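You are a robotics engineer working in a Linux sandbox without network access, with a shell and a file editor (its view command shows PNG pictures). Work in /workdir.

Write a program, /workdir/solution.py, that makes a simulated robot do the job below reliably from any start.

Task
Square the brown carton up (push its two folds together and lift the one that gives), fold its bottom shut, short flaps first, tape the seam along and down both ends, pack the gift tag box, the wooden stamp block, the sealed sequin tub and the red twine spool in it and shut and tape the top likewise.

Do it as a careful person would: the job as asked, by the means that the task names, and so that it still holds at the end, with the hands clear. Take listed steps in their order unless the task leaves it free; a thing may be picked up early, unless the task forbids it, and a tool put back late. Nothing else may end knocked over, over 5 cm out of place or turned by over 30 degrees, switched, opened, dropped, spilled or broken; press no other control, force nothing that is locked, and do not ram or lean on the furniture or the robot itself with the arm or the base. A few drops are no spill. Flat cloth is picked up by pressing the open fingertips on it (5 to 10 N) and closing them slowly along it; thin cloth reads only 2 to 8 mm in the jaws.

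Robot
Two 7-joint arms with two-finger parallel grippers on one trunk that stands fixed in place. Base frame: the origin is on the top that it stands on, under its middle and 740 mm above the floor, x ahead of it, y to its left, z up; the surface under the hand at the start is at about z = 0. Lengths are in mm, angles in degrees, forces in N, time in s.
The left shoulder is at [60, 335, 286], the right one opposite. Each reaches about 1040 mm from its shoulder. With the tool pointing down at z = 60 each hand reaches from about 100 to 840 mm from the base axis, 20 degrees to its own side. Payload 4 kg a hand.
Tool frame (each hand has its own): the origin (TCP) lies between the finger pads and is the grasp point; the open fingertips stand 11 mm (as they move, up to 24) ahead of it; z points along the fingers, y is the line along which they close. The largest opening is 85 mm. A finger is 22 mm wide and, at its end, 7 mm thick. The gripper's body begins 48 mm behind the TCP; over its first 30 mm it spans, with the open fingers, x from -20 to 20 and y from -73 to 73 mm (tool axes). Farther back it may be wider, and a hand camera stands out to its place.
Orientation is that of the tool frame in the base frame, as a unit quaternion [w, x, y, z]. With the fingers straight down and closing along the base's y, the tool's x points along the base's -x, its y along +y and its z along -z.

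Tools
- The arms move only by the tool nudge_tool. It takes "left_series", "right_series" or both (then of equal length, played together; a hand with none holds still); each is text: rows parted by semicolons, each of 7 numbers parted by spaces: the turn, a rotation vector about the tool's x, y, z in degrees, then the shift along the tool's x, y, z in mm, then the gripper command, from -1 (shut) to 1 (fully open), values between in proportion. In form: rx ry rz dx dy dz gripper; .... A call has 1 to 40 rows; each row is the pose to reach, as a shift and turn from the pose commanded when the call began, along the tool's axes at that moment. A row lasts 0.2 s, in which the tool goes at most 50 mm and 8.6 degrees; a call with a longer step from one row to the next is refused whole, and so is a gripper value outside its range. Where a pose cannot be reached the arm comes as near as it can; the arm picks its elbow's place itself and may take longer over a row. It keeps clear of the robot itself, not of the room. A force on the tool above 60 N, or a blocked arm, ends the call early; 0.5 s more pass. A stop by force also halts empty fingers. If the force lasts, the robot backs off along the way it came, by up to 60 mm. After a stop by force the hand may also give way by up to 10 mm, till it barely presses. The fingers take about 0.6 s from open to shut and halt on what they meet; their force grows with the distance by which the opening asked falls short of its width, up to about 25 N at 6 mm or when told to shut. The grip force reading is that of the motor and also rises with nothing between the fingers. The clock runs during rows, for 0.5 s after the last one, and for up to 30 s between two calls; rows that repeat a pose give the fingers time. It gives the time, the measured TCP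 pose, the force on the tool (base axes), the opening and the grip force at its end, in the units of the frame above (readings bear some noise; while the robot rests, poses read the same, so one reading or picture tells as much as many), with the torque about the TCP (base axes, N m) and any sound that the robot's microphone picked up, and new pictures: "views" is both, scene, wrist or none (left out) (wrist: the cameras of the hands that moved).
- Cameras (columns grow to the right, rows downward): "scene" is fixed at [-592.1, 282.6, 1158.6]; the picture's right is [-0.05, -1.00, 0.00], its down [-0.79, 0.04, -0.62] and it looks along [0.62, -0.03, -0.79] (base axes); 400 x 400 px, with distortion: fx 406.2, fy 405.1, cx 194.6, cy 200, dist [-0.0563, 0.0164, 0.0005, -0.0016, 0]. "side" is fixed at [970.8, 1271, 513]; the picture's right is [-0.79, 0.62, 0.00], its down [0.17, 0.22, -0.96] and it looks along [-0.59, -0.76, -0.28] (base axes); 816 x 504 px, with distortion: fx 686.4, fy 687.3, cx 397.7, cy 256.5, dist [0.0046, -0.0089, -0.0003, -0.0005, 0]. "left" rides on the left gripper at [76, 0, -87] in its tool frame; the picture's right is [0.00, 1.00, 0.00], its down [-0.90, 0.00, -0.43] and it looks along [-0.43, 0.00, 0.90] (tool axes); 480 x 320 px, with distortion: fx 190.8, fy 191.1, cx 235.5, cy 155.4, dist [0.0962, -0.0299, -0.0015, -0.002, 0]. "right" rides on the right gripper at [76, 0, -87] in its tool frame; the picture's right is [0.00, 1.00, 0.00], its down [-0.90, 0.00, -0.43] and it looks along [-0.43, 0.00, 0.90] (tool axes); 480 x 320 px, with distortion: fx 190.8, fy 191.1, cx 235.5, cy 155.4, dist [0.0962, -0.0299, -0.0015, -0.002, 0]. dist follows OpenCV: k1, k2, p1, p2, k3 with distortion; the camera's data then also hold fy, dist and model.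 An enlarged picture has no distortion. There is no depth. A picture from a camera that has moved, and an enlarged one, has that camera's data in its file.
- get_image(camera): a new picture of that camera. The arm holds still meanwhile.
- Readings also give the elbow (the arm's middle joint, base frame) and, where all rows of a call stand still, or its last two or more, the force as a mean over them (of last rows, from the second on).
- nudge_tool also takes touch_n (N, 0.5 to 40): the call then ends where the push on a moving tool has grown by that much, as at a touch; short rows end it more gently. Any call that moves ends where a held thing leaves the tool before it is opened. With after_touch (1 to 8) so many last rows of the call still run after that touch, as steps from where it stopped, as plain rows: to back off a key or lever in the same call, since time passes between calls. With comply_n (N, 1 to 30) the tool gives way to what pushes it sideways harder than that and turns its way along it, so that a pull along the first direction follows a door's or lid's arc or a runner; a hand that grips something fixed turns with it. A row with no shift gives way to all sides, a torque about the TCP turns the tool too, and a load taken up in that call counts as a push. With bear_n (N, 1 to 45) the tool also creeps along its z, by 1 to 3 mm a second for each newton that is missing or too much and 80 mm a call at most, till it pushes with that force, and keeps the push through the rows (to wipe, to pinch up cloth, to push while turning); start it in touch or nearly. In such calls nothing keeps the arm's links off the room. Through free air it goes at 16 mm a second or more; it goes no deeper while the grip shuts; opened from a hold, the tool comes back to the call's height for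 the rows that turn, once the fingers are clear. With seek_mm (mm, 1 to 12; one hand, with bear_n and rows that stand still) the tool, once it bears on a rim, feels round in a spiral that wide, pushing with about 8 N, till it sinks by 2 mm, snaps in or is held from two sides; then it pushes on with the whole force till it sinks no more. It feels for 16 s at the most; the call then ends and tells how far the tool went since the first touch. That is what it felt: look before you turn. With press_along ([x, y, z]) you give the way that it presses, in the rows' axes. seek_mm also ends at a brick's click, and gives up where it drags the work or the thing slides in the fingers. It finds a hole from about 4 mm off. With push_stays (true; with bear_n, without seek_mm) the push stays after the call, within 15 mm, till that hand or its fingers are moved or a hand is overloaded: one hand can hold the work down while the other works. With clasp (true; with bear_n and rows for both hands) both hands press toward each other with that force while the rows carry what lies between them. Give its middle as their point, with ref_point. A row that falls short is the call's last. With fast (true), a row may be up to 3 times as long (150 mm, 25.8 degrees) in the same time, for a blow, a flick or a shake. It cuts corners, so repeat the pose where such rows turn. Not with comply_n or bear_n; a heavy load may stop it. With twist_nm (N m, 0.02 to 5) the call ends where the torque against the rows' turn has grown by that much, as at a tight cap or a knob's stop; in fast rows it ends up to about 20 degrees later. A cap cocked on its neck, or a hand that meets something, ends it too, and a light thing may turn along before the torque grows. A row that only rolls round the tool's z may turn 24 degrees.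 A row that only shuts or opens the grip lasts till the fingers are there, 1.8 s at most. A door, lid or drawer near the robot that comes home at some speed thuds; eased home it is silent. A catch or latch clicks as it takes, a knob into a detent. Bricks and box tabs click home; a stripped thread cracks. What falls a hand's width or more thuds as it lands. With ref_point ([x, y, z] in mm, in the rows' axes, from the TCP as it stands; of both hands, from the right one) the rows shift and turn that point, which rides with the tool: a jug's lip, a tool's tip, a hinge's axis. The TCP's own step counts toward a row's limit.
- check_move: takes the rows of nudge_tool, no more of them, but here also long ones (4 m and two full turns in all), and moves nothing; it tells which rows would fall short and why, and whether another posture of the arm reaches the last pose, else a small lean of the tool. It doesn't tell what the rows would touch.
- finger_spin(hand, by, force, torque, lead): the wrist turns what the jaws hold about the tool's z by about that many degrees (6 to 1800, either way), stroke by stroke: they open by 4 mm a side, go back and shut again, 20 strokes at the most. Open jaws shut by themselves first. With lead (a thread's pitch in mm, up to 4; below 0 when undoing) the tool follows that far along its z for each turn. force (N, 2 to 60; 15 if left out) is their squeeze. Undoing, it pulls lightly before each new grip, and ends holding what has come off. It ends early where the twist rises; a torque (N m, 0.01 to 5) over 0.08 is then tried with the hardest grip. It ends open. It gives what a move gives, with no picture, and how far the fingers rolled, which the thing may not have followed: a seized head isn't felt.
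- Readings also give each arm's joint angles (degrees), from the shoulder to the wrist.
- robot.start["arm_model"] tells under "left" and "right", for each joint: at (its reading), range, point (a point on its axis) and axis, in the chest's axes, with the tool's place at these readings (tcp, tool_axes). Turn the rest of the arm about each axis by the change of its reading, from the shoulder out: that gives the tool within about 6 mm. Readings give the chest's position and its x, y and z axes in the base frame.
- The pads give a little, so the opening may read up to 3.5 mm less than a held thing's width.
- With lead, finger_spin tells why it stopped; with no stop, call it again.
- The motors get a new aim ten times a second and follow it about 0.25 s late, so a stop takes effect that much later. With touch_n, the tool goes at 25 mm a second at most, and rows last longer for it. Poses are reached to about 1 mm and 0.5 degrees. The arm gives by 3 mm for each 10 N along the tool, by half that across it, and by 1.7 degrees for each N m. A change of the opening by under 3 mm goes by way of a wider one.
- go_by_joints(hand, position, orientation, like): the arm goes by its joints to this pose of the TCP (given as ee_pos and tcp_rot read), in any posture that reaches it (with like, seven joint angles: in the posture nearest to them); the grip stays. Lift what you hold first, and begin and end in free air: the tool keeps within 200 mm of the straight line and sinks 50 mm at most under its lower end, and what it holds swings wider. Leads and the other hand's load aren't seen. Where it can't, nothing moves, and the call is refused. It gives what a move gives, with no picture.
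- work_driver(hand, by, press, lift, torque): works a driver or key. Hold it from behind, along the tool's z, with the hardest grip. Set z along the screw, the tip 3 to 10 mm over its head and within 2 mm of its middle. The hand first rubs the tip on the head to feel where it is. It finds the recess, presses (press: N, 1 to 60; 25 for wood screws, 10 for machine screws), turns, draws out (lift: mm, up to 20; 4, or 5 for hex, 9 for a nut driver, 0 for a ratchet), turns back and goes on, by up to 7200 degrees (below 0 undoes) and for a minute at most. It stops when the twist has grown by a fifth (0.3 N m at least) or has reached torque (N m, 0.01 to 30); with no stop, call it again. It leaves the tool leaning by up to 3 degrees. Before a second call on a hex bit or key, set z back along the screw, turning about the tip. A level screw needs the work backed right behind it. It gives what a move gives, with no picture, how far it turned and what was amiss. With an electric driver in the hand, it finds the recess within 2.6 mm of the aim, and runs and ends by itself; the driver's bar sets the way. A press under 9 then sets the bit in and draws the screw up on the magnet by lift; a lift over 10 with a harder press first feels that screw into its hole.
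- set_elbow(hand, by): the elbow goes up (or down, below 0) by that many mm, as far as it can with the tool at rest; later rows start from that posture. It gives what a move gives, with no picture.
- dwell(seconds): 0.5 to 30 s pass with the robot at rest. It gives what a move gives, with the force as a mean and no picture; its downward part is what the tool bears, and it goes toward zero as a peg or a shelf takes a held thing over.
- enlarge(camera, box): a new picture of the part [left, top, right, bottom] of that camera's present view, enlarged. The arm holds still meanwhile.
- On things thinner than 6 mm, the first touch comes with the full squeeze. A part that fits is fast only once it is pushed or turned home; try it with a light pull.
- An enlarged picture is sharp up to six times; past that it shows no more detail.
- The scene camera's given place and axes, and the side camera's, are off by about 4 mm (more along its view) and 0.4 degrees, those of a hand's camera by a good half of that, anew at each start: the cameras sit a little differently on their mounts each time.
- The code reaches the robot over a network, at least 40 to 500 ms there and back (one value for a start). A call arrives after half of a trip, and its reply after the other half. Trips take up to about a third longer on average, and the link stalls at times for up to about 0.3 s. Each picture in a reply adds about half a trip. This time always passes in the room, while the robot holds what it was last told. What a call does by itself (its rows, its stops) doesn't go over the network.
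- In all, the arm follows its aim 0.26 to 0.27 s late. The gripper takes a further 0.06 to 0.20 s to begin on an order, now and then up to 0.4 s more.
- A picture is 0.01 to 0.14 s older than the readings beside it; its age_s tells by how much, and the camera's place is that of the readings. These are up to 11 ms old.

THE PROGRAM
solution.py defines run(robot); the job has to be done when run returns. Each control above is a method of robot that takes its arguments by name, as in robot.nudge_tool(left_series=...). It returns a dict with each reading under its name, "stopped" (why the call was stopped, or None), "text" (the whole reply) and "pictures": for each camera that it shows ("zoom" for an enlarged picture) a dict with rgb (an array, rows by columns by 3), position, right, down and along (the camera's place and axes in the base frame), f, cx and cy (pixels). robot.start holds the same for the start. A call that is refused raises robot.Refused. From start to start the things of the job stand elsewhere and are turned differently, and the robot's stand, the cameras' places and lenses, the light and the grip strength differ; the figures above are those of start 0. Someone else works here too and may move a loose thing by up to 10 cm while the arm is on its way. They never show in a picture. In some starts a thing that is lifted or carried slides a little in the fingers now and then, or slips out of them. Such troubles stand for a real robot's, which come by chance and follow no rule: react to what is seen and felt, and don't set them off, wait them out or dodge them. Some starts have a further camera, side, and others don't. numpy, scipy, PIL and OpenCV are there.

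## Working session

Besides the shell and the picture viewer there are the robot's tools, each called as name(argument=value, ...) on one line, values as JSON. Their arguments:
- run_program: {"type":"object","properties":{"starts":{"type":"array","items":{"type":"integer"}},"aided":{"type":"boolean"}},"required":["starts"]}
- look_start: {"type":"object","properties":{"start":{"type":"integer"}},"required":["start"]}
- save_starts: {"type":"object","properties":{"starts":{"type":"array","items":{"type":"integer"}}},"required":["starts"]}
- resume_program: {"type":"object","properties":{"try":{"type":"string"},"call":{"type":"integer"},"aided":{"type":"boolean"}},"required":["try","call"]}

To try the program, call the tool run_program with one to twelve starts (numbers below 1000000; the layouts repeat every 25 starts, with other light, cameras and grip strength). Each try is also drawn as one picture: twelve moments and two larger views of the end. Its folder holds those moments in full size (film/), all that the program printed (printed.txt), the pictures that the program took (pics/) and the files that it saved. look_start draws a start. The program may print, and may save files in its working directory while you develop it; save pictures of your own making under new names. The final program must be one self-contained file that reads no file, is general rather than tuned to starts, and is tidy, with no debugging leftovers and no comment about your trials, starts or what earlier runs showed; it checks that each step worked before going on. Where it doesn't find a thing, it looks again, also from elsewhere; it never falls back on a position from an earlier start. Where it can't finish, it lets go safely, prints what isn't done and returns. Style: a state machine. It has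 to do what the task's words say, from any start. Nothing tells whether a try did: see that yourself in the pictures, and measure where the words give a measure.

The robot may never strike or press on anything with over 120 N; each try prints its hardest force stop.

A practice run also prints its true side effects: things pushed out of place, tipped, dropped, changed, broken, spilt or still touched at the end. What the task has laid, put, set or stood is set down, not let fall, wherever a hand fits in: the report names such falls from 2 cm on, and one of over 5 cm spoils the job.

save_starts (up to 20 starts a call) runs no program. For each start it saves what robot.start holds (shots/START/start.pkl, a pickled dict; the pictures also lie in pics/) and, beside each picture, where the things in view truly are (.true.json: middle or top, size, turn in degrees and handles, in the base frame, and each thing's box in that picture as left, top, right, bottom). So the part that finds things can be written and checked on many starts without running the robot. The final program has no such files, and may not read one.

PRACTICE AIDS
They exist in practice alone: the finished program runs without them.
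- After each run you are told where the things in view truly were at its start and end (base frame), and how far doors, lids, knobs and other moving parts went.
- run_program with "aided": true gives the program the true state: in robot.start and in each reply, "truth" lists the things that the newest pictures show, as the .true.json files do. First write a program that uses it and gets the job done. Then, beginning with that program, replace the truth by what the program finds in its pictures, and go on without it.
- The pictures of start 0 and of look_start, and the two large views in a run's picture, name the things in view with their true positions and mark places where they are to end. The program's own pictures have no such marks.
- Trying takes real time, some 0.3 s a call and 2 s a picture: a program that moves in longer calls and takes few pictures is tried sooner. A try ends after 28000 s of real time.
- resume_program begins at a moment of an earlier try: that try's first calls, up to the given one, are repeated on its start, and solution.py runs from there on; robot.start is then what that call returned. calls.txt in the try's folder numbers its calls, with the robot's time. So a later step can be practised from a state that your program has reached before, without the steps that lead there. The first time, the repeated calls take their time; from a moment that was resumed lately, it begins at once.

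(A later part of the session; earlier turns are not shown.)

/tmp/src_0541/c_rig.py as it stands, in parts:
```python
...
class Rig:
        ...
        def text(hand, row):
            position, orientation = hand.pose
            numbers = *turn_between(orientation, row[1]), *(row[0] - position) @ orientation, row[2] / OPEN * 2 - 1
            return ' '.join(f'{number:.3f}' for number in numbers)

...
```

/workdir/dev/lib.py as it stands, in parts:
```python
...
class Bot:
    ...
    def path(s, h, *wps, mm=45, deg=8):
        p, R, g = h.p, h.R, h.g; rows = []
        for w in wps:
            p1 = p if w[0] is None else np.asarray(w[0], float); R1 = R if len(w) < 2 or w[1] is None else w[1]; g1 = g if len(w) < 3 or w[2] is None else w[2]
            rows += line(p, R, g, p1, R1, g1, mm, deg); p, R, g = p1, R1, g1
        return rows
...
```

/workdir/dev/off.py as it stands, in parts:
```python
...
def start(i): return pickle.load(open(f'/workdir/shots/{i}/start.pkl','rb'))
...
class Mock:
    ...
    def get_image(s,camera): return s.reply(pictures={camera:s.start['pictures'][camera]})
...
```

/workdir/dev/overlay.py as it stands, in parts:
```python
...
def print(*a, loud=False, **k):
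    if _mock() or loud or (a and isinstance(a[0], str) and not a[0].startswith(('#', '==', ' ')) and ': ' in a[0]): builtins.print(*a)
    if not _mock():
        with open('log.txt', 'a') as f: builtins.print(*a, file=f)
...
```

```bash
cd /workdir && sed -n '1,262p' src/c_rig.py; python3 dev/build.py stop=square_up
```

```text
# ---------------------------------------------------------------------------------------------- moving the arms

class Hand:
    """One arm and its gripper: what was last read, what was last asked for and what it carries."""

    def __init__(self, name, start):
        self.name, self.chain, self.eye = name, Chain(start, name), Eye()
        self.load, self.weight = None, 0.0
        self.read(start)
        self.pose, self.opening = self.measured, min(self.width, OPEN)
        if name in start['pictures']:
            self.eye.sight(start['pictures'][name], self.measured, self.width)

    def read(self, reply):
        w, x, y, z = reply[self.name + '_tcp_rot']
        self.measured = vec(*reply[self.name + '_ee_pos']), Rotation.from_quat([x, y, z, w]).as_matrix()
        self.force = vec(*reply[self.name + '_contact_force']) + UP * self.weight
        self.width = reply[self.name + '_width']
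        self.q = vec(*reply[self.name + '_joint angles'])

    def shape(self, opening=None):
        balls = hand_balls(self.width if opening is None else opening)
        return balls if self.load is None else np.r_[balls, self.load]

    def usual(self, q):
        """Which postures lie on the one side of the wrist or shoulder that this arm works on."""
        return q[:, 5] > -5 if self.name == 'left' else (q[:, 1] < 0) & (q[:, 2] < 0)


class Rig:
    """Both arms, moved by absolute poses. A pose is (position, orientation) or (position, orientation, opening)."""

    def __init__(self, robot):
        self.robot = robot
        self.left, self.right = Hand('left', robot.start), Hand('right', robot.start)
        self.scenery, self.bench = {}, None
        self.heard = []
        self.rng = np.random.default_rng(0)

    def call(self, control, **arguments):
        try:
            reply = getattr(self.robot, control)(**arguments)
        except self.robot.Refused as refusal:
            raise NoWay(f'{control} was refused: {refusal}') from None
        if 'left_ee_pos' in reply:
            self.left.read(reply)
            self.right.read(reply)
        for sounds in re.findall(r'heard: (.*)', reply['text']):
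            self.heard += re.findall(r'[a-z]+', sounds)
        return reply

    def wait(self, seconds):
        self.call('dwell', seconds=seconds)

    def sight(self, hand):
        picture = self.call('get_image', camera=hand.name)['pictures'][hand.name]
        return hand.eye.sight(picture, hand.measured, hand.width)

    def move(self, paths, mm=45, deg=8, **options):
        """Takes each hand through its poses, in step and along straight lines. Tells whether a touch ended it."""
        while True:
            rows = self.rows(paths, mm, deg)
            total = len(next(iter(rows.values())))
            done, touched = self.play({hand: series[:40] for hand, series in rows.items()}, options)
            if touched or done == total:
                return touched
            paths = {hand: series[done:] for hand, series in rows.items()}

    def go(self, hand, *poses, **options):
        return self.move({hand: poses}, **options)

    def grip(self, hand, opening):
        self.go(hand, (*hand.pose, opening), (*hand.pose, opening))

    def elbow_to(self, hand, height):
        self.call('set_elbow', hand=hand.name, by=float(height - hand.chain.forward(hand.q)[2][0, 3, 2]))

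    @staticmethod
    def rows(paths, mm, deg):
        rows = {hand: [(*hand.pose, hand.opening)] for hand in paths}
        for poses in zip(*paths.values()):
            count = max(step_count(rows[hand][-1], pose, mm + 1e-6, deg + 1e-6) for hand, pose in zip(paths, poses))
            for series, pose in zip(rows.values(), poses):
                opening = pose[2] if len(pose) > 2 else series[-1][2]
                series += [(*step, opening) for step in steps(series[-1], pose, count)]
        return {hand: series[1:] for hand, series in rows.items()}

    def play(self, rows, options):
        """One call of the arms. Gives the number of rows that are done and whether a touch ended it."""
        def text(hand, row):
            position, orientation = hand.pose
            numbers = *turn_between(orientation, row[1]), *(row[0] - position) @ orientation, row[2] / OPEN * 2 - 1
            return ' '.join(f'{number:.3f}' for number in numbers)

        series = {hand.name + '_series': ';'.join(text(hand, row) for row in rows[hand]) for hand in rows}
        reply = self.call('nudge_tool', **series, **options)
        stop, done = reply['stopped'] or '', len(next(iter(rows.values())))
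        stop_row = re.search(r'stopped in row (\d+)', stop)
        if stop_row:
            done = min(done, int(stop_row[1]))
        short = any(float(mm) > 6 or float(deg) > 4
                    for mm, deg in re.findall(r'short by ([\d.]+) mm and ([\d.]+) deg', reply['text']))
        for hand in rows:
            *pose, hand.opening = rows[hand][done - 1]
            hand.pose = hand.measured if stop or short or norm(hand.force) < 2 else tuple(pose)
            if 'bear_n' in options and not stop:
                hand.pose = shifted(hand.measured, -GIVE * hand.force)
        if stop:
            self.left.pose, self.right.pose = self.left.measured, self.right.measured
        for hand in (self.left, self.right):
            emptied = hand.width < EMPTY or 'held thing left' in stop and hand.name + ' hand' in stop
            if hand.load is not None and emptied:
                raise Trouble('the load slipped out of the fingers')
        if stop and 'as much as was asked' not in stop and 'held thing left' not in stop:
            raise Trouble(stop.split(';')[0])
        if short:
            raise NoWay('a pose is out of reach')
        return done, 'as much as was asked' in stop

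    def other(self, hand):
        return self.right if hand is self.left else self.left

    def obstacles(self, hand, ignoring=()):
        """What the arm can meet. Where the hands work side by side, the 'other hand' alone may be ignored."""
        other = self.other(hand)
        solids = [*TRUNK, other.chain.pedestal, *sum(self.scenery.values(), [])]
        if 'other arm' not in ignoring:
            (centres,), radii = other.chain.balls(other.q, other.shape())
            solids += [Balls(centres[:WRIST], radii[:WRIST], 'other arm'),
                       Balls(centres[WRIST:], radii[WRIST:], 'other arm', slice(2, WRIST)),
                       Balls(centres[WRIST:], radii[WRIST:], 'other hand', slice(WRIST, None))]
        return [solid for solid in solids if solid.name not in ignoring]

    def rate(self, hand, poses, ignoring=(), shape=None, like=None, later=()):
        """Postures at the first pose, best first, each with the room that it keeps while it follows the rest."""
        chain, obstacles = hand.chain, [*self.obstacles(hand, ('bench', *ignoring)), *later]
        if shape is None:
            shape = hand.shape(max((pose[2] for pose in poses if len(pose) > 2), default=None))
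        q, there = chain.follow(poses[0], hand.q if like is None else like, 20)
        spread = chain.postures(poses[0]) if like is None else q[:0]
        first = q = np.r_[spread[hand.usual(spread)], q[there]]
        room = np.full(len(q), 50.0)
        for pose in track(poses):
            if not len(q):
                break
            q, there = chain.follow(pose, q, 5)
            room = np.minimum.reduce([room, chain.clearance(q, shape, obstacles), chain.slack(q) * 2.5])
            alive = there & (room > -30)
            q, first, room = q[alive], first[alive], room[alive]
        order = np.argsort(.08 * norm(first - hand.q, axis=1) - room)
        return [(first[i], room[i]) for i in order]

    def best(self, hand, choices, enough=20, least=-15, **options):
        """The number of the first list of poses that leaves enough room, else of the one that leaves most."""
        most, found = least, None
        for number, poses in enumerate(choices):
            room = max((room for _, room in self.rate(hand, poses, **options)), default=-math.inf)
            if room >= enough:
                return number
            if room > most:
                most, found = room, number
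        return found

    def choose(self, hand, choices, **options):
        number = self.best(hand, choices, **options)
        if number is None:
            raise NoWay(f'the {hand.name} hand cannot get there')
        return choices[number]

    def pair(self, paths, ignoring):
        """A posture for each arm at its first pose, such that both can follow the rest in step and stay apart."""
        firsts, rooms, ways = [], [], []
        for hand, poses in paths.items():
            rated = self.rate(hand, poses, (*ignoring, 'other arm'))[:30]
            if not rated:
                raise NoWay(f'the {hand.name} hand cannot get there')
            q, room = map(np.array, zip(*rated))
            firsts.append(q)
            rooms.append(room)
            way = [q := hand.chain.follow(pose, q, 8)[0] for pose in poses]
            ways.append([hand.chain.balls(q, hand.shape()) for q in way[::len(way) // 8 + 1] + way[-1:]])
        room = np.minimum.outer(*rooms)
        for (centres, radii), (others, other_radii) in zip(*ways):
            gaps = norm(centres[:, None, :, None] - others[:, None], axis=-1) - np.add.outer(radii, other_radii)
            gaps[..., WRIST:, WRIST:] = math.inf
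            room = np.minimum(room, gaps.min((2, 3)) - 15)
        costs = np.add.outer(*[.08 * norm(q - hand.q, axis=1) for hand, q in zip(paths, firsts)]) - room
        return [q[i] for q, i in zip(firsts, np.unravel_index(costs.argmin(), costs.shape))]

    def travel(self, hand, poses, **options):
        """Takes the hand round all obstacles to the first pose, in a posture that suits the poses after it.

        A load is carried by a short way, low, and over the bench rather than over the floor.
        """
        chain, obstacles, goals, loaded = hand.chain, self.obstacles(hand), [], hand.load is not None
        opening = poses[0][2] if len(poses[0]) > 2 else hand.opening
        shape = np.r_[hand.shape(), hand_balls(opening)[len(HAND_BALLS):]]
        rated = self.rate(hand, poses, **options)
        least = np.clip(max((room for _, room in rated), default=0) - 10, -12, 20)
        for goal, room in rated:
            if room >= least and all(np.abs(goal - other).max() > 25 for other in goals):
                goals.append(goal)
        extra = vec(*[10 * solid.name.startswith('other') for solid in obstacles], 0)

        def spare(q):
            return (chain.gaps(q, shape, obstacles).min(2).T - margins).min(1)

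        def carried(q):
            """Where the load is, and how far inside the bench's edges."""
            position, orientation, _, _ = chain.forward(q)
            middle = position + orientation @ hand.load[:, :3].mean(0)
            return middle, -self.bench.local(middle)[:, :2].max(1)

        def free(q):
            good = (spare(q) > 0) & (chain.forward(q)[0][:, 2] < 680) & (chain.slack(q) > slack)
            return good & (carried(q)[1] > inland) if loaded else good

        def cost(paths):
            middle, inside = (part.reshape(*paths.shape[:2], -1) for part in carried(paths.reshape(-1, 7)))
            toll = np.maximum(middle[:, 1:, 2], 130) / 200 + np.maximum(170 - inside[:, 1:, 0], 0) / 60
            joints = norm(np.diff(paths, axis=1), axis=2) ** 2 / 10 + np.maximum(8 - chain.slack(paths[:, 1:]), 0)
            return (joints + toll * norm(np.diff(middle, axis=1), axis=2)).sum(1)

        stages = [(16, 700, 60), (12, 2000, 30)] * loaded + [(22, 400, -1e3), (14, 1000, -1e3), (10, 4000, -1e3)]
        for (most, attempts, inland), goal in itertools.product(stages, goals[:4]):
            ends = np.array([hand.q, goal])
            margins = np.minimum(most + extra, chain.gaps(ends, shape, obstacles).min((1, 2)) - 1)
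            slack = min(1, *chain.slack(ends) - 1)
            inland = min(inland, *carried(ends)[1] - 5) if loaded else inland
            path = joint_path(hand.q, goal, free, chain.limits * .97, attempts, self.rng)
            if path:
                path = eased(path, free, cost, self.rng) if loaded else path
                return self.trace(hand, path, (*poses[0][:2], opening), lambda q: spare(q)[0] > -6)
        raise NoWay(f'no free way for the {hand.name} arm')

    def trace(self, hand, path, goal, safe):
        """Follows a path of postures by rows, and sets the elbow right wherever the rows would let it stray."""
        chain = hand.chain
        postures = np.concatenate([np.linspace(a, b, int(np.abs(b - a).max()) + 2)[1:] for a, b in zip(path, path[1:])])
        poses = [(*pose, goal[2]) for pose in zip(*chain.forward(postures)[:2])][:-1] + [goal]
        marks, last = [], hand.pose
        for i, pose in enumerate(poses):
            if i + 1 == len(poses) or step_count(last, poses[i + 1], 46, 8) > 1 or i - ([0] + marks)[-1] > 12:
                marks.append(i)
                last = pose
        while marks:
            q, count = hand.q, 0
            for i in marks:
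                q, there = chain.follow(poses[i], q, 6)
                stray = np.abs(q - postures[i]).max()
                if count and (not there[0] or stray > 30 or stray > 5 and (chain.slack(q)[0] < 4 or not safe(q))):
                    break
                count += 1
            self.go(hand, *[poses[i] for i in marks[:count]], mm=49, deg=8.5)
            i, marks = marks[count - 1], marks[count:]
            if np.abs(hand.q - postures[i]).max() > 6:
                x, y, z, w = Rotation.from_matrix(poses[i][1]).as_quat().tolist()
                self.call('go_by_joints', hand=hand.name, position=poses[i][0].tolist(), orientation=[w, x, y, z],
                          like=postures[i].tolist())
                hand.pose = hand.measured
```

run_program(starts=[302], aided=true)

```text
start 302: the program ran to its end; ended at 173 s after 63 calls; force stops 0; side effects: order tray was pushed out of place; picture: runs/087_start302/film.png
truly, at the start (base frame, mm): brown carton middle [161.0, 190.0, 2.0], turned -144.0 degrees; gift tag box middle [467.0, 375.0, 20.0], turned -161.0 degrees; brown carton inside top [135.0, 226.0, 79.0], turned -144.0 degrees; wooden stamp block middle [465.0, 550.0, 16.0], turned -168.0 degrees; sealed sequin tub middle [377.0, 521.0, 29.0], turned -164.0 degrees; red twine spool middle [435.0, 454.0, 34.0], turned 16.0 degrees; carton leaflet middle [357.0, -53.0, 133.0], turned -116.0 degrees; order tray middle [443.0, 461.0, 5.0], turned -164.0 degrees
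truly, at the end (base frame, mm): brown carton middle [281.0, 312.0, 2.0], turned -124.0 degrees; gift tag box middle [603.0, 345.0, 20.0], turned -162.0 degrees; brown carton inside top [244.0, 338.0, 79.0], turned -124.0 degrees; wooden stamp block middle [601.0, 521.0, 16.0], turned -169.0 degrees; sealed sequin tub middle [514.0, 492.0, 29.0], turned -165.0 degrees; red twine spool middle [572.0, 425.0, 34.0], turned 15.0 degrees; brown carton left wall middle [300.0, 341.0, 8.0], turned to 2.0 degrees (shut 90.0, open 0.0); brown carton back wall middle [196.0, 189.0, 11.0], turned to 178.0 degrees (shut 90.0, open 0.0); brown carton front bottom flap middle [207.0, 363.0, 2.0], turned to 0.1 degrees (shut 90.0, open 0.0); brown carton left bottom flap middle [230.0, 389.0, 8.0], turned to 0.0 degrees (shut 90.0, open 0.0); brown carton back bottom flap middle [122.0, 239.0, 11.0], turned to 0.0 degrees (shut 90.0, open 0.0); brown carton left top flap middle [370.0, 293.0, 8.0], turned to 0.0 degrees (shut 90.0, open 0.0); brown carton front top flap middle [354.0, 262.0, 2.0], turned to 0.1 degrees (shut 90.0, open 0.0); brown carton back top flap middle [269.0, 138.0, 11.0], turned to -0.7 degrees (shut 90.0, open 0.0); carton leaflet middle [355.0, -33.0, 133.0], turned -114.0 degrees; order tray middle [581.0, 432.0, 5.0], turned -165.0 degrees
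truly, parts that move: brown carton left top flap turns from 90 (shut) to 0 (open) degrees: 0 at the start, 0 to 0 on the way, 0 at the end; brown carton left wall turns from 90 (shut) to 0 (open) degrees: 2 at the start, 2 to 2 on the way, 2 at the end; brown carton front top flap turns from 90 (shut) to 0 (open) degrees: 0 at the start, 0 to 0.1 on the way, 0.1 at the end; brown carton back wall turns from 90 (shut) to 0 (open) degrees: 178 at the start, 178 to 178 on the way, 178 at the end; brown carton left bottom flap turns from 90 (shut) to 0 (open) degrees: 0 at the start, 0 to 0 on the way, 0 at the end; brown carton front bottom flap turns from 90 (shut) to 0 (open) degrees: 0 at the start, 0 to 0.1 on the way, 0.1 at the end; brown carton back top flap turns from 90 (shut) to 0 (open) degrees: 0 at the start, -0.7 to 0 on the way, -0.7 at the end; brown carton back bottom flap turns from 90 (shut) to 0 (open) degrees: 0 at the start, 0 to 0 on the way, 0 at the end
== over at call 63, t 171 square_up MB 243 cpu 33
```

```bash
cd /workdir && cp /tmp/sol_0541.py solution.py; paste <(sed -n '1,92p' runs/085_start302/calls.txt) <(sed -n '1,92p' runs/087_start302/calls.txt) | sed -n '14,92p' | sed 's/nudge_tool/N/g; s/go_by_joints/J/g; s/get_image/I/g' | paste - - - | column -t -s$'\t' | cut -c1-150; grep -n "^==" runs/087_start302/log.txt | head -20; ls runs/085_start302/pics | grep png | head -16 | tr '\n' ' '
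```

```text
1:== survey at call 0, t 0 cpu 1
9:== review at call 8, t 21 cpu 12
10:== seek_gun at call 8, t 21 cpu 12
18:== review at call 15, t 43 cpu 14
19:== clear_tray at call 15, t 43 cpu 14
35:== clear_tray at call 30, t 90 cpu 21
38:== place_flat at call 32, t 92 cpu 23
56:== place_flat at call 48, t 134 cpu 27
69:== place_flat at call 59, t 165 cpu 31
74:== square_up at call 62, t 171 cpu 32
76:== over at call 63, t 171 square_up MB 243 cpu 33
000_left.png 000_right.png 000_scene.png 000_side.png 003_left.png 010_left.png 019_left.png 028_left.png 043_left.png 051_left.png 062_right.png 075_right.png 078_left.png 087_left.png 110_left.png 139_left.png bash: column: command not found
```

```bash
cd /workdir && for r in 085 087; do sed -n '1,82p' runs/${r}_start302/calls.txt | sed 's/ s nudge_tool/N/g; s/ s go_by_joints/J/g; s/ s get_image/I/g; s/ /:/' | tr '\n' ' '; echo; echo; done; sed -n '38,72p' runs/087_start302/log.txt | cut -c1-260
```

```text
1:1.6N 2:4.7N 3:4.9I 4:13.8N 5:16.0J 6:19.9N 7:21.1J 8:21.3I 9:33.6N 10:36.3J 11:39.0N 12:40.7J 13:42.6N 14:43.9J 15:44.1I 16:49.3N 17:50.5J 18:56.2N 19:57.8J 20:60.1N 21:60.3I 22:75.0N 23:76.5J 24:77.4N 25:81.0N 26:82.5N 27:87.2N 28:89.3N 29:90.8N 30:92.8N 31:94.2J 32:94.4I 33:98.4N 34:100.5J 35:102.7N 36:105.0J 37:106.6N 38:106.8I 39:112.1N 40:116.7N 41:118.6J 42:119.6N 43:121.9N 44:124.0J 45:126.1N 46:126.3I 47:135.5N 48:137.6J 49:138.9N 50:141.6N 51:143.1N 52:151.2N 53:152.8N 54:154.3N 55:155.5N 56:155.7I 57:161.5N 58:161.8I 59:171.1N 60:173.0J 61:176.8N 62:178.6J 63:180.3N 64:181.8J 65:182.0I 66:191.5N 67:194.1J 68:200.1N 69:201.9J 70:203.0N 71:204.1J 72:205.0N 73:206.1J 74:207.4N 75:209.0J 76:214.3N 77:215.8N 78:220.8N 79:222.0N 80:226.2N 81:227.7J 82:230.5N 

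1:1.8N 2:4.8N 3:5.0I 4:14.2N 5:16.4J 6:20.3N 7:21.4J 8:21.7I 9:33.3N 10:35.3J 11:38.7N 12:40.6J 13:42.0N 14:43.0J 15:43.2I 16:47.9N 17:49.6J 18:55.1N 19:56.8J 20:59.4N 21:60.6J 22:60.8I 23:75.5N 24:76.9J 25:77.8N 26:81.4N 27:82.9N 28:86.9N 29:88.4N 30:89.9N 31:91.7N 32:91.9I 33:95.8N 34:98.1J 35:100.2N 36:102.3J 37:104.2N 38:105.7J 39:105.9I 40:111.6N 41:116.9N 42:118.5J 43:120.5N 44:121.8J 45:127.1N 46:128.7N 47:132.4N 48:133.7N 49:137.6N 50:140.8N 51:142.6J 52:142.8I 53:148.5N 54:150.4J 55:153.9N 56:159.3N 57:160.8N 58:163.9N 59:165.1N 60:168.6N 61:171.3N 62:171.5I 63:172.8 s enlarge 

== place_flat at call 32, t 92 cpu 23
#33 t96 n l [559.5 142.2 314. ] F [ 0.3 -0.6  0.7] w85 [ 34  36  76  84 -47 103 -75]  
#34 t98 g l [560.9 144.  314.7] F [-0.3  0.3  0. ] w85 [ 20  25  45  83 -34  91 -87]  
#35 t100 n l [324.  107.1 353.1] F [-0.1 -0.2 -0.7] w85 [  46    1   35  102  -24   86 -118]  
#36 t102 g l [324.8 108.8 353. ] F [ 0.9 -0.5  0.8] w85 [  25    2   14  102  -24   86 -118]  
#37 t104 n l [196.3 -49.2 302.9] F [-0.4  0.1 -0.5] w85 [  33  -23  -24  122   -9   79 -159]  
#38 t106 g l [197.6 -48.  301.4] F [ 0.1 -0.1  0. ] w85 [  23  -24  -28  122  -11   80 -152]  
    seen carton  [246.8 -20.3] yaw 35.4 [1.4] share 0.99 n 140 err [-1.4 -0.5 -0.6]
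    truth: carton [248, -21, 2] yaw -144 tilt 0, left wall=2
#40 t112 n l [  27.6 -267.9  316.2] F [ 0.5  0.1 -0.6] w85 [  47  -45  -41  119  -41   92 -152]  
#41 t117 n r [241.5  44.3 162.9] F [-0.1 -0.8  0.1] w85 [ -78  -44 -121   90  -43   71  -79]  
#42 t118 g r [240.2  44.8 162.5] F [ 0.2 -0.4 -0.2] w85 [ -85  -38 -137   90  -32   64  -88]  
#43 t120 n r [188.7 -30.4 128.9] F [-0.4 -0.4 -0.3] w85 [ -76  -39 -144   93  -26   57  -68]  
#44 t122 g r [187.7 -30.  128.9] F [0.6 0.  0.5] w85 [ -82  -37 -153   93  -19   55  -74]  
#45 t127 n r [187.9 -33.   23.2] F [-0.3 -0.4  1.5] w85 [ -82  -48 -154   97  -29   42  -66]  stopped in row 3 (right hand): touch
#46 t129 n r [188.  -33.   22.8] F [-2.1  1.6 11. ] w86 [ -82  -48 -154   97  -29   43  -66]  
#47 t132 n r [358.4  -8.2  22.5] F [-3.8 -0.8 10.2] w86 [ -99  -60 -155   65  -25   60  -47]  
#48 t134 n r [358.1  -5.6 126.4] F [ 0.6 -0.1 -0.4] w85 [ -97  -53 -149   61  -26   72  -47]  
== place_flat at call 48, t 134 cpu 27
#49 t138 n r [432.4 362.8 315.1] F [ 0.9 -0.2  0.9] w85 [-116  -40 -132   61  -20   71  -47]  
#50 t141 n l [379.3 -17.  301.4] F [-0.8 -0.6  0.7] w85 [ 37 -15  17 120   4  75 -91]  
#51 t143 g l [379.5 -16.3 301.6] F [-0.2 -0.4 -0.8] w85 [ 18 -14   3 119   1  75 -85]  
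    seen carton  [412.6 -22.2] yaw 57.6 [1.5] share 0.87 n 131 err [-0.4 -0.3 -0.4]
    truth: carton [413, -23, 2] yaw -122 tilt 0, left wall=2
#53 t148 n l [ 510.3 -342.7  331.3] F [ 0.4  0.2 -0.2] w85 [  6 -60  36 127  42  71 -76]  
#54 t150 g l [ 511.1 -341.4  330.4] F [ 0.9 -0.9  0.2] w85 [ 25 -69  27 127  50  89 -95]  
#55 t154 n r [353.1  -7.8 126.9] F [-0.1 -0.1 -0.1] w85 [ -96  -53 -150   62  -25   71    2]  
#56 t159 n r [353.4  -9.5  23.3] F [ 0.8 -0.1  0.7] w85 [ -97  -60 -151   66  -29   60    4]  stopped in row 3 (right hand): touch
#57 t161 n r [353.5  -9.5  23. ] F [-3.3  2.2 11.1] w86 [ -96  -60 -151   66  -29   60    4]  
#58 t164 n r [358.8  -6.9  21.5] F [-3.6 -0.2  9.8] w87 [ -96  -61 -149   65  -31   62    2]  
#59 t165 n r [353.4  -1.6  35.9] F [-1.2  1.3 -7.7] w85 [ -96  -60 -148   65  -31   65    2]  stopped in row 3 (right hand): the held thing left the tool
== place_flat at call 59, t 165 cpu 31
#60 t169 n r [548.6 287.4 318.8] F [-0.4 -0.6  0.1] w85 [-117  -44 -137   56  -30   57   18]  
#61 t171 n l [370.2 -26.1 303.2] F [ 0.3 -0.1  0.5] w85 [  32  -17   12  120    4   76 -125]  
    seen carton  [418.5 -22. ] yaw 54.9 [1.6] share 0.96 n 141 err [-0.8  0.3 -1.1]
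```

```bash
cd /workdir && python3 - <<'EOF'
from PIL import Image, ImageDraw
ns=['028_left','043_left','051_left','062_right','075_right','078_left']
W=Image.new('RGB',(1440,640))
for k,n in enumerate(ns):
    W.paste(Image.open(f'runs/085_start302/pics/{n}.png').convert('RGB'),(k%3*480,k//3*320)); ImageDraw.Draw(W).text((k%3*480+3,k//3*320+3),n,fill='red')
W.save('dev/m.png')
EOF
```

```text
(no output)
```

View /workdir/dev/m.png

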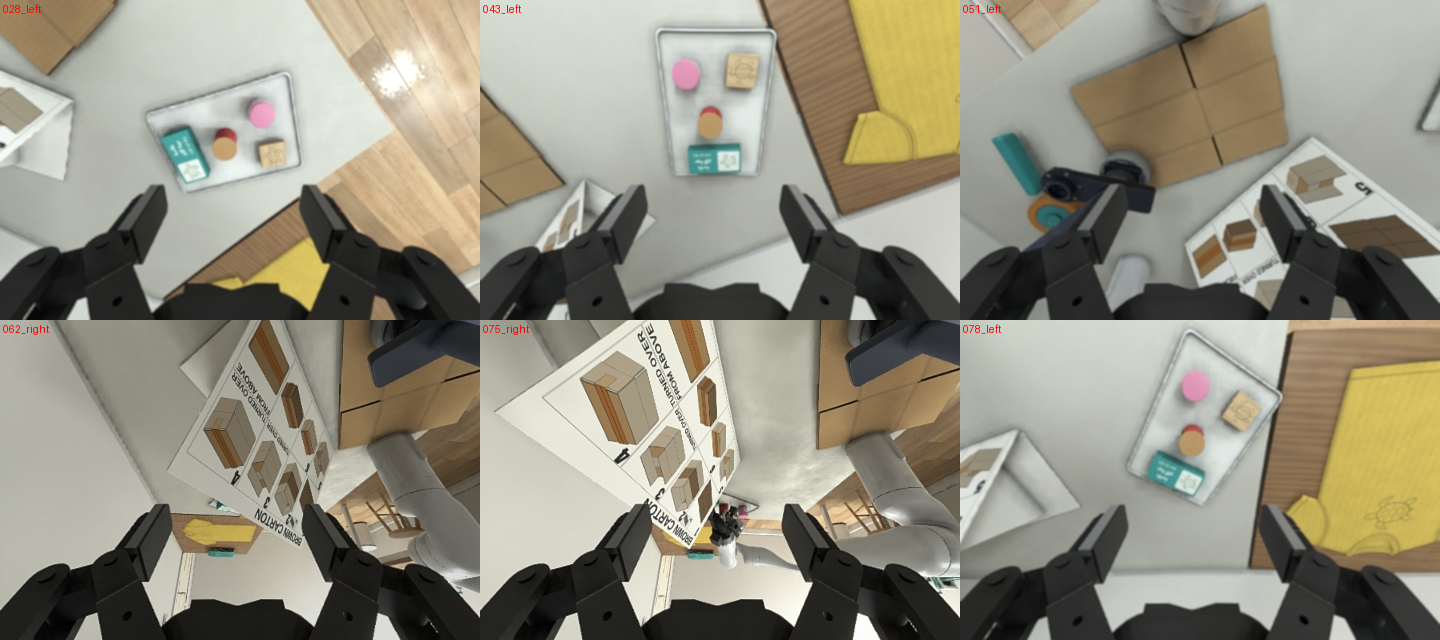

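```bash
cd /workdir && sed -n '82,135p' runs/085_start302/calls.txt | sed 's/ s nudge_tool/N/g; s/ s go_by_joints/J/g; s/ s get_image/I/g; s/ /:/' | tr '\n' ' '; echo; ls runs/085_start302/pics | grep png | sed -n '13,24p' | tr '\n' ' '; python3 - <<'EOF'
from PIL import Image, ImageDraw
import glob,os
fs=sorted(glob.glob('runs/085_start302/pics/*.png'))[13:19]
W=Image.new('RGB',(1440,640))
for k,f in enumerate(fs):
    W.paste(Image.open(f).convert('RGB'),(k%3*480,k//3*320)); ImageDraw.Draw(W).text((k%3*480+3,k//3*320+3),os.path.basename(f),fill='red')
W.save('dev/m.png')
EOF
```

```text
82:230.5N 83:231.8J 84:232.0I 85:238.1N 86:239.7J 87:243.9N 88:245.4N 89:246.8N 90:247.8N 91:249.1N 92:250.5N 93:251.4N 94:252.8N 95:254.7N 96:261.0N 97:262.7N 98:268.9N 99:275.6 s dwell 100:277.3N 101:280.6N 102:283.3N 103:284.6N 104:286.7J 105:288.1N 106:290.1J 107:291.1N 108:292.4J 109:292.6I 110:296.5N 111:298.4J 112:304.8N 113:306.5N 114:311.7N 115:313.2N 116:314.1N 117:315.1N 118:316.0N 119:322.9N 120:323.0I 121:324.7N 122:326.2N 123:328.2N 124:329.6N 125:331.6N 126:333.8J 127:334.9N 128:335.1I 129:340.9N 130:342.3J 131:345.9N 132:355.7N 133:363.4 s dwell 134:366.0N 135:368.8N 
078_left.png 087_left.png 110_left.png 139_left.png 152_left.png 161_left.png 170_left.png 198_left.png 201_left.png 212_right.png 218_left.png 264_left.png 
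```

View /workdir/dev/m.png

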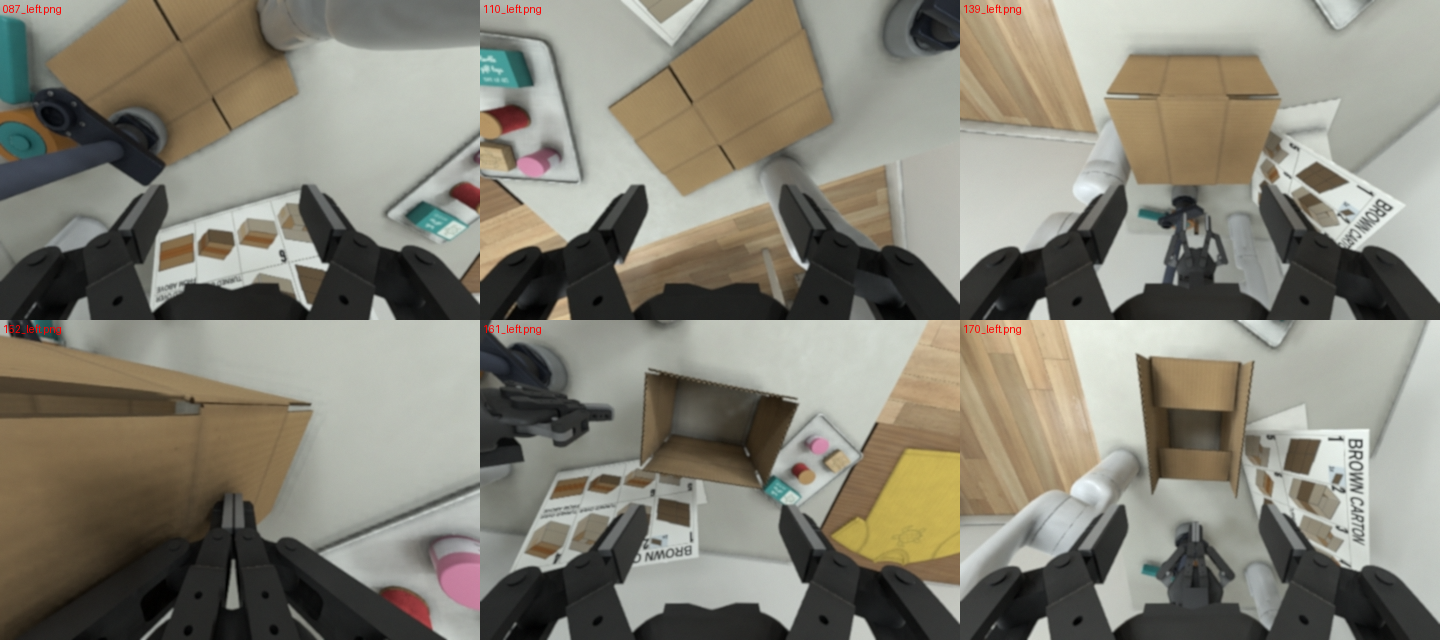

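```bash
cd /workdir && cat > solution.py <<'EOF'
from PIL import Image
import numpy as np
def run(robot):
    print(robot.start['text'][:900])
    r = robot.get_image(camera='scene')
    print([(t.get('name'), t.get('middle'), t.get('turn')) for t in r.get('truth', []) if 'leaflet' in str(t.get('name'))] or str(r.get('truth'))[:300])
EOF
```

```text
(no output)
```

resume_program(try="085_start302", call=42, aided=true)

```text
start 302: the program ran to its end; ended at 120 s after 1 calls; force stops 1, the hardest at 66 N; side effects: order tray was pushed out of place; picture: runs/088_start302/film.png
truly, at the start (base frame, mm): brown carton middle [161.0, 190.0, 2.0], turned -144.0 degrees; gift tag box middle [467.0, 375.0, 20.0], turned -161.0 degrees; brown carton inside top [135.0, 226.0, 79.0], turned -144.0 degrees; wooden stamp block middle [465.0, 550.0, 16.0], turned -168.0 degrees; sealed sequin tub middle [377.0, 521.0, 29.0], turned -164.0 degrees; red twine spool middle [435.0, 454.0, 34.0], turned 16.0 degrees; carton leaflet middle [357.0, -53.0, 133.0], turned -116.0 degrees; order tray middle [443.0, 461.0, 5.0], turned -164.0 degrees
truly, at the end (base frame, mm): brown carton middle [16.0, 204.0, 2.0], turned -106.0 degrees; gift tag box middle [632.0, 317.0, 20.0], turned -162.0 degrees; brown carton inside top [-26.0, 216.0, 79.0], turned -106.0 degrees; wooden stamp block middle [632.0, 493.0, 16.0], turned -169.0 degrees; sealed sequin tub middle [543.0, 463.0, 29.0], turned -165.0 degrees; red twine spool middle [602.0, 396.0, 34.0], turned 15.0 degrees; carton leaflet middle [248.0, 62.0, 133.0], turned -93.0 degrees; brown carton left top flap middle [108.0, 214.0, 8.0], turned to 0.0 degrees (shut 90.0, open 0.0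); brown carton front top flap middle [102.0, 179.0, 2.0], turned to -0.0 degrees (shut 90.0, open 0.0); brown carton back top flap middle [61.0, 35.0, 11.0], turned to 0.0 degrees (shut 90.0, open 0.0); brown carton left wall middle [26.0, 238.0, 8.0], turned to 2.0 degrees (shut 90.0, open 0.0); brown carton right top flap middle [47.0, 3.0, 4.0], turned to -0.0 degrees (shut 90.0, open 0.0); brown carton back wall middle [-25.0, 60.0, 11.0], turned to 178.0 degrees (shut 90.0, open 0.0); brown carton back bottom flap middle [-110.0, 84.0, 11.0], turned to 0.0 degrees (shut 90.0, open 0.0); brown carton left bottom flap middle [-56.0, 261.0, 8.0], turned to 0.0 degrees (shut 90.0, open 0.0); brown carton front bottom flap middle [-69.0, 228.0, 2.0], turned to 0.0 degrees (shut 90.0, open 0.0)
truly, parts that move: brown carton left top flap turns from 90 (shut) to 0 (open) degrees: 0 at the start, 0 to 0 on the way, 0 at the end; brown carton left wall turns from 90 (shut) to 0 (open) degrees: 2 at the start, 2 to 2 on the way, 2 at the end; brown carton front top flap turns from 90 (shut) to 0 (open) degrees: 0 at the start, 0 to 0 on the way, -0 at the end; brown carton back wall turns from 90 (shut) to 0 (open) degrees: 178 at the start, 178 to 178 on the way, 178 at the end; brown carton left bottom flap turns from 90 (shut) to 0 (open) degrees: 0 at the start, 0 to 0 on the way, 0 at the end; brown carton front bottom flap turns from 90 (shut) to 0 (open) degrees: 0 at the start, 0 to 0 on the way, 0 at the end; brown carton back top flap turns from 90 (shut) to 0 (open) degrees: 0 at the start, 0 to 0 on the way, 0 at the end; brown carton back bottom flap turns from 90 (shut) to 0 (open) degrees: 0 at the start, 0 to 0 on the way, 0 at the end
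t: 119.6
left_ee_pos: [-139.0, 108.2, 391.2]
left_tcp_rot: [0.329, 0.792, 0.512, 0.043]
left_contact_force: [-0.3, -0.7, 1.3]
left_ft_torque: [-0.01, -0.02, -0.03]
left_width: 85.0
left_finger_force: 0.0
left_joint angles: [33.8, -59.1, -52.2, 98.6, -22.9, 86.9, -154.6]
left_elbow: [-239.5, 539.2, 498.9]
right_ee_pos: [278.8, 150.2, 222.9]
right_tcp_rot: [-0.142, 0.759, -0.633, -0.055]
right_contact_force: [0.1, 0.6, -0.9]
right_ft_torque: [0.01, -0.01, -0.04]
right_width: 84.9
right_finger_force: 0.0
right_joint angles: [-83.2, -31.2, -125.8, 95.9, -39.8, 53.4, -108.8]
right_elbow: [16.6, -110.4, 641.5]
right joints allow a turn about the tool's z of: [80.0, -310.0]
chest position: [0.0, 0.1, 285.6]
chest axes: [[1.0, 0.0, 0.0], [0.0, 1.0, 0.0], [0.0, 0.0, 1.0]]
stops so far: 1, the hardest at 66 N
stopped in row 2 (right hand): the force on the tool passed its limit at 66 N (the readin
[('carton leaflet', None, None)]
```

resume_program(try="085_start302", call=38, aided=true)

```text
start 302: the program ran to its end; ended at 107 s after 1 calls; force stops 0; side effects: order tray was pushed out of place; picture: runs/089_start302/film.png
truly, at the start (base frame, mm): brown carton middle [161.0, 190.0, 2.0], turned -144.0 degrees; gift tag box middle [467.0, 375.0, 20.0], turned -161.0 degrees; brown carton inside top [135.0, 226.0, 79.0], turned -144.0 degrees; wooden stamp block middle [465.0, 550.0, 16.0], turned -168.0 degrees; sealed sequin tub middle [377.0, 521.0, 29.0], turned -164.0 degrees; red twine spool middle [435.0, 454.0, 34.0], turned 16.0 degrees; carton leaflet middle [357.0, -53.0, 133.0], turned -116.0 degrees; order tray middle [443.0, 461.0, 5.0], turned -164.0 degrees
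truly, at the end (base frame, mm): brown carton middle [161.0, 190.0, 2.0], turned -144.0 degrees; gift tag box middle [632.0, 317.0, 20.0], turned -162.0 degrees; brown carton inside top [135.0, 226.0, 79.0], turned -144.0 degrees; wooden stamp block middle [632.0, 493.0, 16.0], turned -169.0 degrees; sealed sequin tub middle [543.0, 463.0, 29.0], turned -165.0 degrees; red twine spool middle [602.0, 396.0, 34.0], turned 15.0 degrees; carton leaflet middle [357.0, -53.0, 133.0], turned -116.0 degrees; brown carton back wall middle [40.0, 102.0, 11.0], turned to 178.0 degrees (shut 90.0, open 0.0); brown carton left wall middle [189.0, 211.0, 8.0], turned to 2.0 degrees (shut 90.0, open 0.0); brown carton front bottom flap middle [109.0, 262.0, 2.0], turned to 0.0 degrees (shut 90.0, open 0.0); brown carton left bottom flap middle [140.0, 280.0, 8.0], turned to 0.0 degrees (shut 90.0, open 0.0); brown carton back bottom flap middle [-13.0, 174.0, 11.0], turned to 0.0 degrees (shut 90.0, open 0.0); brown carton front top flap middle [213.0, 118.0, 2.0], turned to 0.0 degrees (shut 90.0, open 0.0); brown carton left top flap middle [239.0, 142.0, 8.0], turned to 0.0 degrees (shut 90.0, open 0.0); brown carton back top flap middle [92.0, 30.0, 11.0], turned to 0.0 degrees (shut 90.0, open 0.0)
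truly, parts that move: brown carton left top flap turns from 90 (shut) to 0 (open) degrees: 0 at the start, 0 to 0 on the way, 0 at the end; brown carton left wall turns from 90 (shut) to 0 (open) degrees: 2 at the start, 2 to 2 on the way, 2 at the end; brown carton front top flap turns from 90 (shut) to 0 (open) degrees: 0 at the start, 0 to 0 on the way, 0 at the end; brown carton back wall turns from 90 (shut) to 0 (open) degrees: 178 at the start, 178 to 178 on the way, 178 at the end; brown carton left bottom flap turns from 90 (shut) to 0 (open) degrees: 0 at the start, 0 to 0 on the way, 0 at the end; brown carton front bottom flap turns from 90 (shut) to 0 (open) degrees: 0 at the start, 0 to 0 on the way, 0 at the end; brown carton back top flap turns from 90 (shut) to 0 (open) degrees: 0 at the start, 0 to 0 on the way, 0 at the end; brown carton back bottom flap turns from 90 (shut) to 0 (open) degrees: 0 at the start, 0 to 0 on the way, 0 at the end
taken
[('carton leaflet', None, None)]
```

```bash
cd /workdir && cp /tmp/sol_0541.py solution.py
```

```text
(no output)
```

```bash
cd /workdir && cat > solution.py <<'EOF'
def run(robot):
    s = robot.start
    print(s['t'], s['right_ee_pos'], s['right_tcp_rot'], s['right_joint angles'], s['right_contact_force'], s['left_ee_pos'])
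EOF
```

```text
(no output)
```

resume_program(try="085_start302", call=41)

```text
start 302: the program ran to its end; ended at 119 s after 0 calls; force stops 0; side effects: order tray was pushed out of place; carton leaflet is still touched; picture: runs/090_start302/film.png
truly, at the start (base frame, mm): brown carton middle [161.0, 190.0, 2.0], turned -144.0 degrees; gift tag box middle [467.0, 375.0, 20.0], turned -161.0 degrees; brown carton inside top [135.0, 226.0, 79.0], turned -144.0 degrees; wooden stamp block middle [465.0, 550.0, 16.0], turned -168.0 degrees; sealed sequin tub middle [377.0, 521.0, 29.0], turned -164.0 degrees; red twine spool middle [435.0, 454.0, 34.0], turned 16.0 degrees; carton leaflet middle [357.0, -53.0, 133.0], turned -116.0 degrees; order tray middle [443.0, 461.0, 5.0], turned -164.0 degrees
truly, at the end (base frame, mm): brown carton middle [23.0, 204.0, 2.0], turned -108.0 degrees; gift tag box middle [632.0, 317.0, 20.0], turned -162.0 degrees; brown carton inside top [-20.0, 218.0, 79.0], turned -108.0 degrees; wooden stamp block middle [632.0, 493.0, 16.0], turned -169.0 degrees; sealed sequin tub middle [543.0, 463.0, 29.0], turned -165.0 degrees; red twine spool middle [602.0, 396.0, 34.0], turned 15.0 degrees; carton leaflet middle [256.0, 59.0, 133.0], turned -94.0 degrees; brown carton left top flap middle [114.0, 211.0, 8.0], turned to 0.0 degrees (shut 90.0, open 0.0); brown carton front top flap middle [107.0, 176.0, 2.0], turned to -0.0 degrees (shut 90.0, open 0.0); brown carton back top flap middle [60.0, 34.0, 11.0], turned to 0.0 degrees (shut 90.0, open 0.0); brown carton left wall middle [33.0, 237.0, 8.0], turned to 2.0 degrees (shut 90.0, open 0.0); brown carton right top flap middle [46.0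, 2.0, 4.0], turned to -0.0 degrees (shut 90.0, open 0.0); brown carton back wall middle [-24.0, 61.0, 11.0], turned to 178.0 degrees (shut 90.0, open 0.0); brown carton back bottom flap middle [-108.0, 89.0, 11.0], turned to 0.0 degrees (shut 90.0, open 0.0); brown carton left bottom flap middle [-47.0, 264.0, 8.0], turned to 0.0 degrees (shut 90.0, open 0.0); brown carton front bottom flap middle [-62.0, 231.0, 2.0], turned to 0.0 degrees (shut 90.0, open 0.0)
truly, parts that move: brown carton back wall turns from 90 (shut) to 0 (open) degrees: 178 at the start, 178 to 178 on the way, 178 at the end; brown carton left wall turns from 90 (shut) to 0 (open) degrees: 2 at the start, 2 to 2 on the way, 2 at the end; brown carton front bottom flap turns from 90 (shut) to 0 (open) degrees: 0 at the start, 0 to 0 on the way, 0 at the end; brown carton left bottom flap turns from 90 (shut) to 0 (open) degrees: 0 at the start, 0 to 0 on the way, 0 at the end; brown carton back bottom flap turns from 90 (shut) to 0 (open) degrees: 0 at the start, 0 to 0 on the way, 0 at the end; brown carton front top flap turns from 90 (shut) to 0 (open) degrees: 0 at the start, 0 to 0 on the way, -0 at the end; brown carton left top flap turns from 90 (shut) to 0 (open) degrees: 0 at the start, 0 to 0 on the way, 0 at the end; brown carton back top flap turns from 90 (shut) to 0 (open) degrees: 0 at the start, 0 to 0 on the way, 0 at the end
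118.6 [279.4, 150.2, 224.4] [-0.139, 0.751, -0.643, -0.056] [-83.7, -31.1, -126.4, 95.3, -39.0, 53.9, -111.1] [13.3, -7.1, 38.9] [-139.1, 108.0, 391.2]
```

resume_program(try="085_start302", call=40)

```text
start 302: the program ran to its end; ended at 117 s after 0 calls; force stops 0; side effects: order tray was pushed out of place; carton leaflet is still touched; picture: runs/091_start302/film.png
truly, at the start (base frame, mm): brown carton middle [161.0, 190.0, 2.0], turned -144.0 degrees; gift tag box middle [467.0, 375.0, 20.0], turned -161.0 degrees; brown carton inside top [135.0, 226.0, 79.0], turned -144.0 degrees; wooden stamp block middle [465.0, 550.0, 16.0], turned -168.0 degrees; sealed sequin tub middle [377.0, 521.0, 29.0], turned -164.0 degrees; red twine spool middle [435.0, 454.0, 34.0], turned 16.0 degrees; carton leaflet middle [357.0, -53.0, 133.0], turned -116.0 degrees; order tray middle [443.0, 461.0, 5.0], turned -164.0 degrees
truly, at the end (base frame, mm): brown carton middle [23.0, 204.0, 2.0], turned -108.0 degrees; gift tag box middle [632.0, 317.0, 20.0], turned -162.0 degrees; brown carton inside top [-20.0, 218.0, 79.0], turned -108.0 degrees; wooden stamp block middle [632.0, 493.0, 16.0], turned -169.0 degrees; sealed sequin tub middle [543.0, 463.0, 29.0], turned -165.0 degrees; red twine spool middle [602.0, 396.0, 34.0], turned 15.0 degrees; carton leaflet middle [256.0, 59.0, 133.0], turned -94.0 degrees; brown carton left top flap middle [114.0, 211.0, 8.0], turned to 0.0 degrees (shut 90.0, open 0.0); brown carton front top flap middle [107.0, 176.0, 2.0], turned to -0.0 degrees (shut 90.0, open 0.0); brown carton back top flap middle [60.0, 34.0, 11.0], turned to 0.0 degrees (shut 90.0, open 0.0); brown carton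 left wall middle [34.0, 237.0, 8.0], turned to 2.0 degrees (shut 90.0, open 0.0); brown carton right top flap middle [46.0, 2.0, 4.0], turned to -0.0 degrees (shut 90.0, open 0.0); brown carton back wall middle [-24.0, 61.0, 11.0], turned to 178.0 degrees (shut 90.0, open 0.0); brown carton back bottom flap middle [-108.0, 89.0, 11.0], turned to 0.0 degrees (shut 90.0, open 0.0); brown carton left bottom flap middle [-47.0, 264.0, 8.0], turned to 0.0 degrees (shut 90.0, open 0.0); brown carton front bottom flap middle [-62.0, 232.0, 2.0], turned to 0.0 degrees (shut 90.0, open 0.0)
truly, parts that move: brown carton back wall turns from 90 (shut) to 0 (open) degrees: 178 at the start, 178 to 178 on the way, 178 at the end; brown carton left wall turns from 90 (shut) to 0 (open) degrees: 2 at the start, 2 to 2 on the way, 2 at the end; brown carton front bottom flap turns from 90 (shut) to 0 (open) degrees: 0 at the start, 0 to 0 on the way, 0 at the end; brown carton left bottom flap turns from 90 (shut) to 0 (open) degrees: 0 at the start, 0 to 0 on the way, 0 at the end; brown carton back bottom flap turns from 90 (shut) to 0 (open) degrees: 0 at the start, 0 to 0 on the way, 0 at the end; brown carton front top flap turns from 90 (shut) to 0 (open) degrees: 0 at the start, 0 to 0 on the way, -0 at the end; brown carton left top flap turns from 90 (shut) to 0 (open) degrees: 0 at the start, 0 to 0 on the way, 0 at the end; brown carton back top flap turns from 90 (shut) to 0 (open) degrees: 0 at the start, 0 to 0 on the way, 0 at the end
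116.7 [279.5, 150.3, 224.7] [-0.139, 0.75, -0.644, -0.056] [-74.8, -40.9, -105.5, 95.1, -54.5, 64.9, -100.3] [15.0, -3.2, 40.1] [-139.1, 108.1, 391.2]
```

```bash
cd /workdir && cp /tmp/sol_0541.py solution.py
```

```text
(no output)
```

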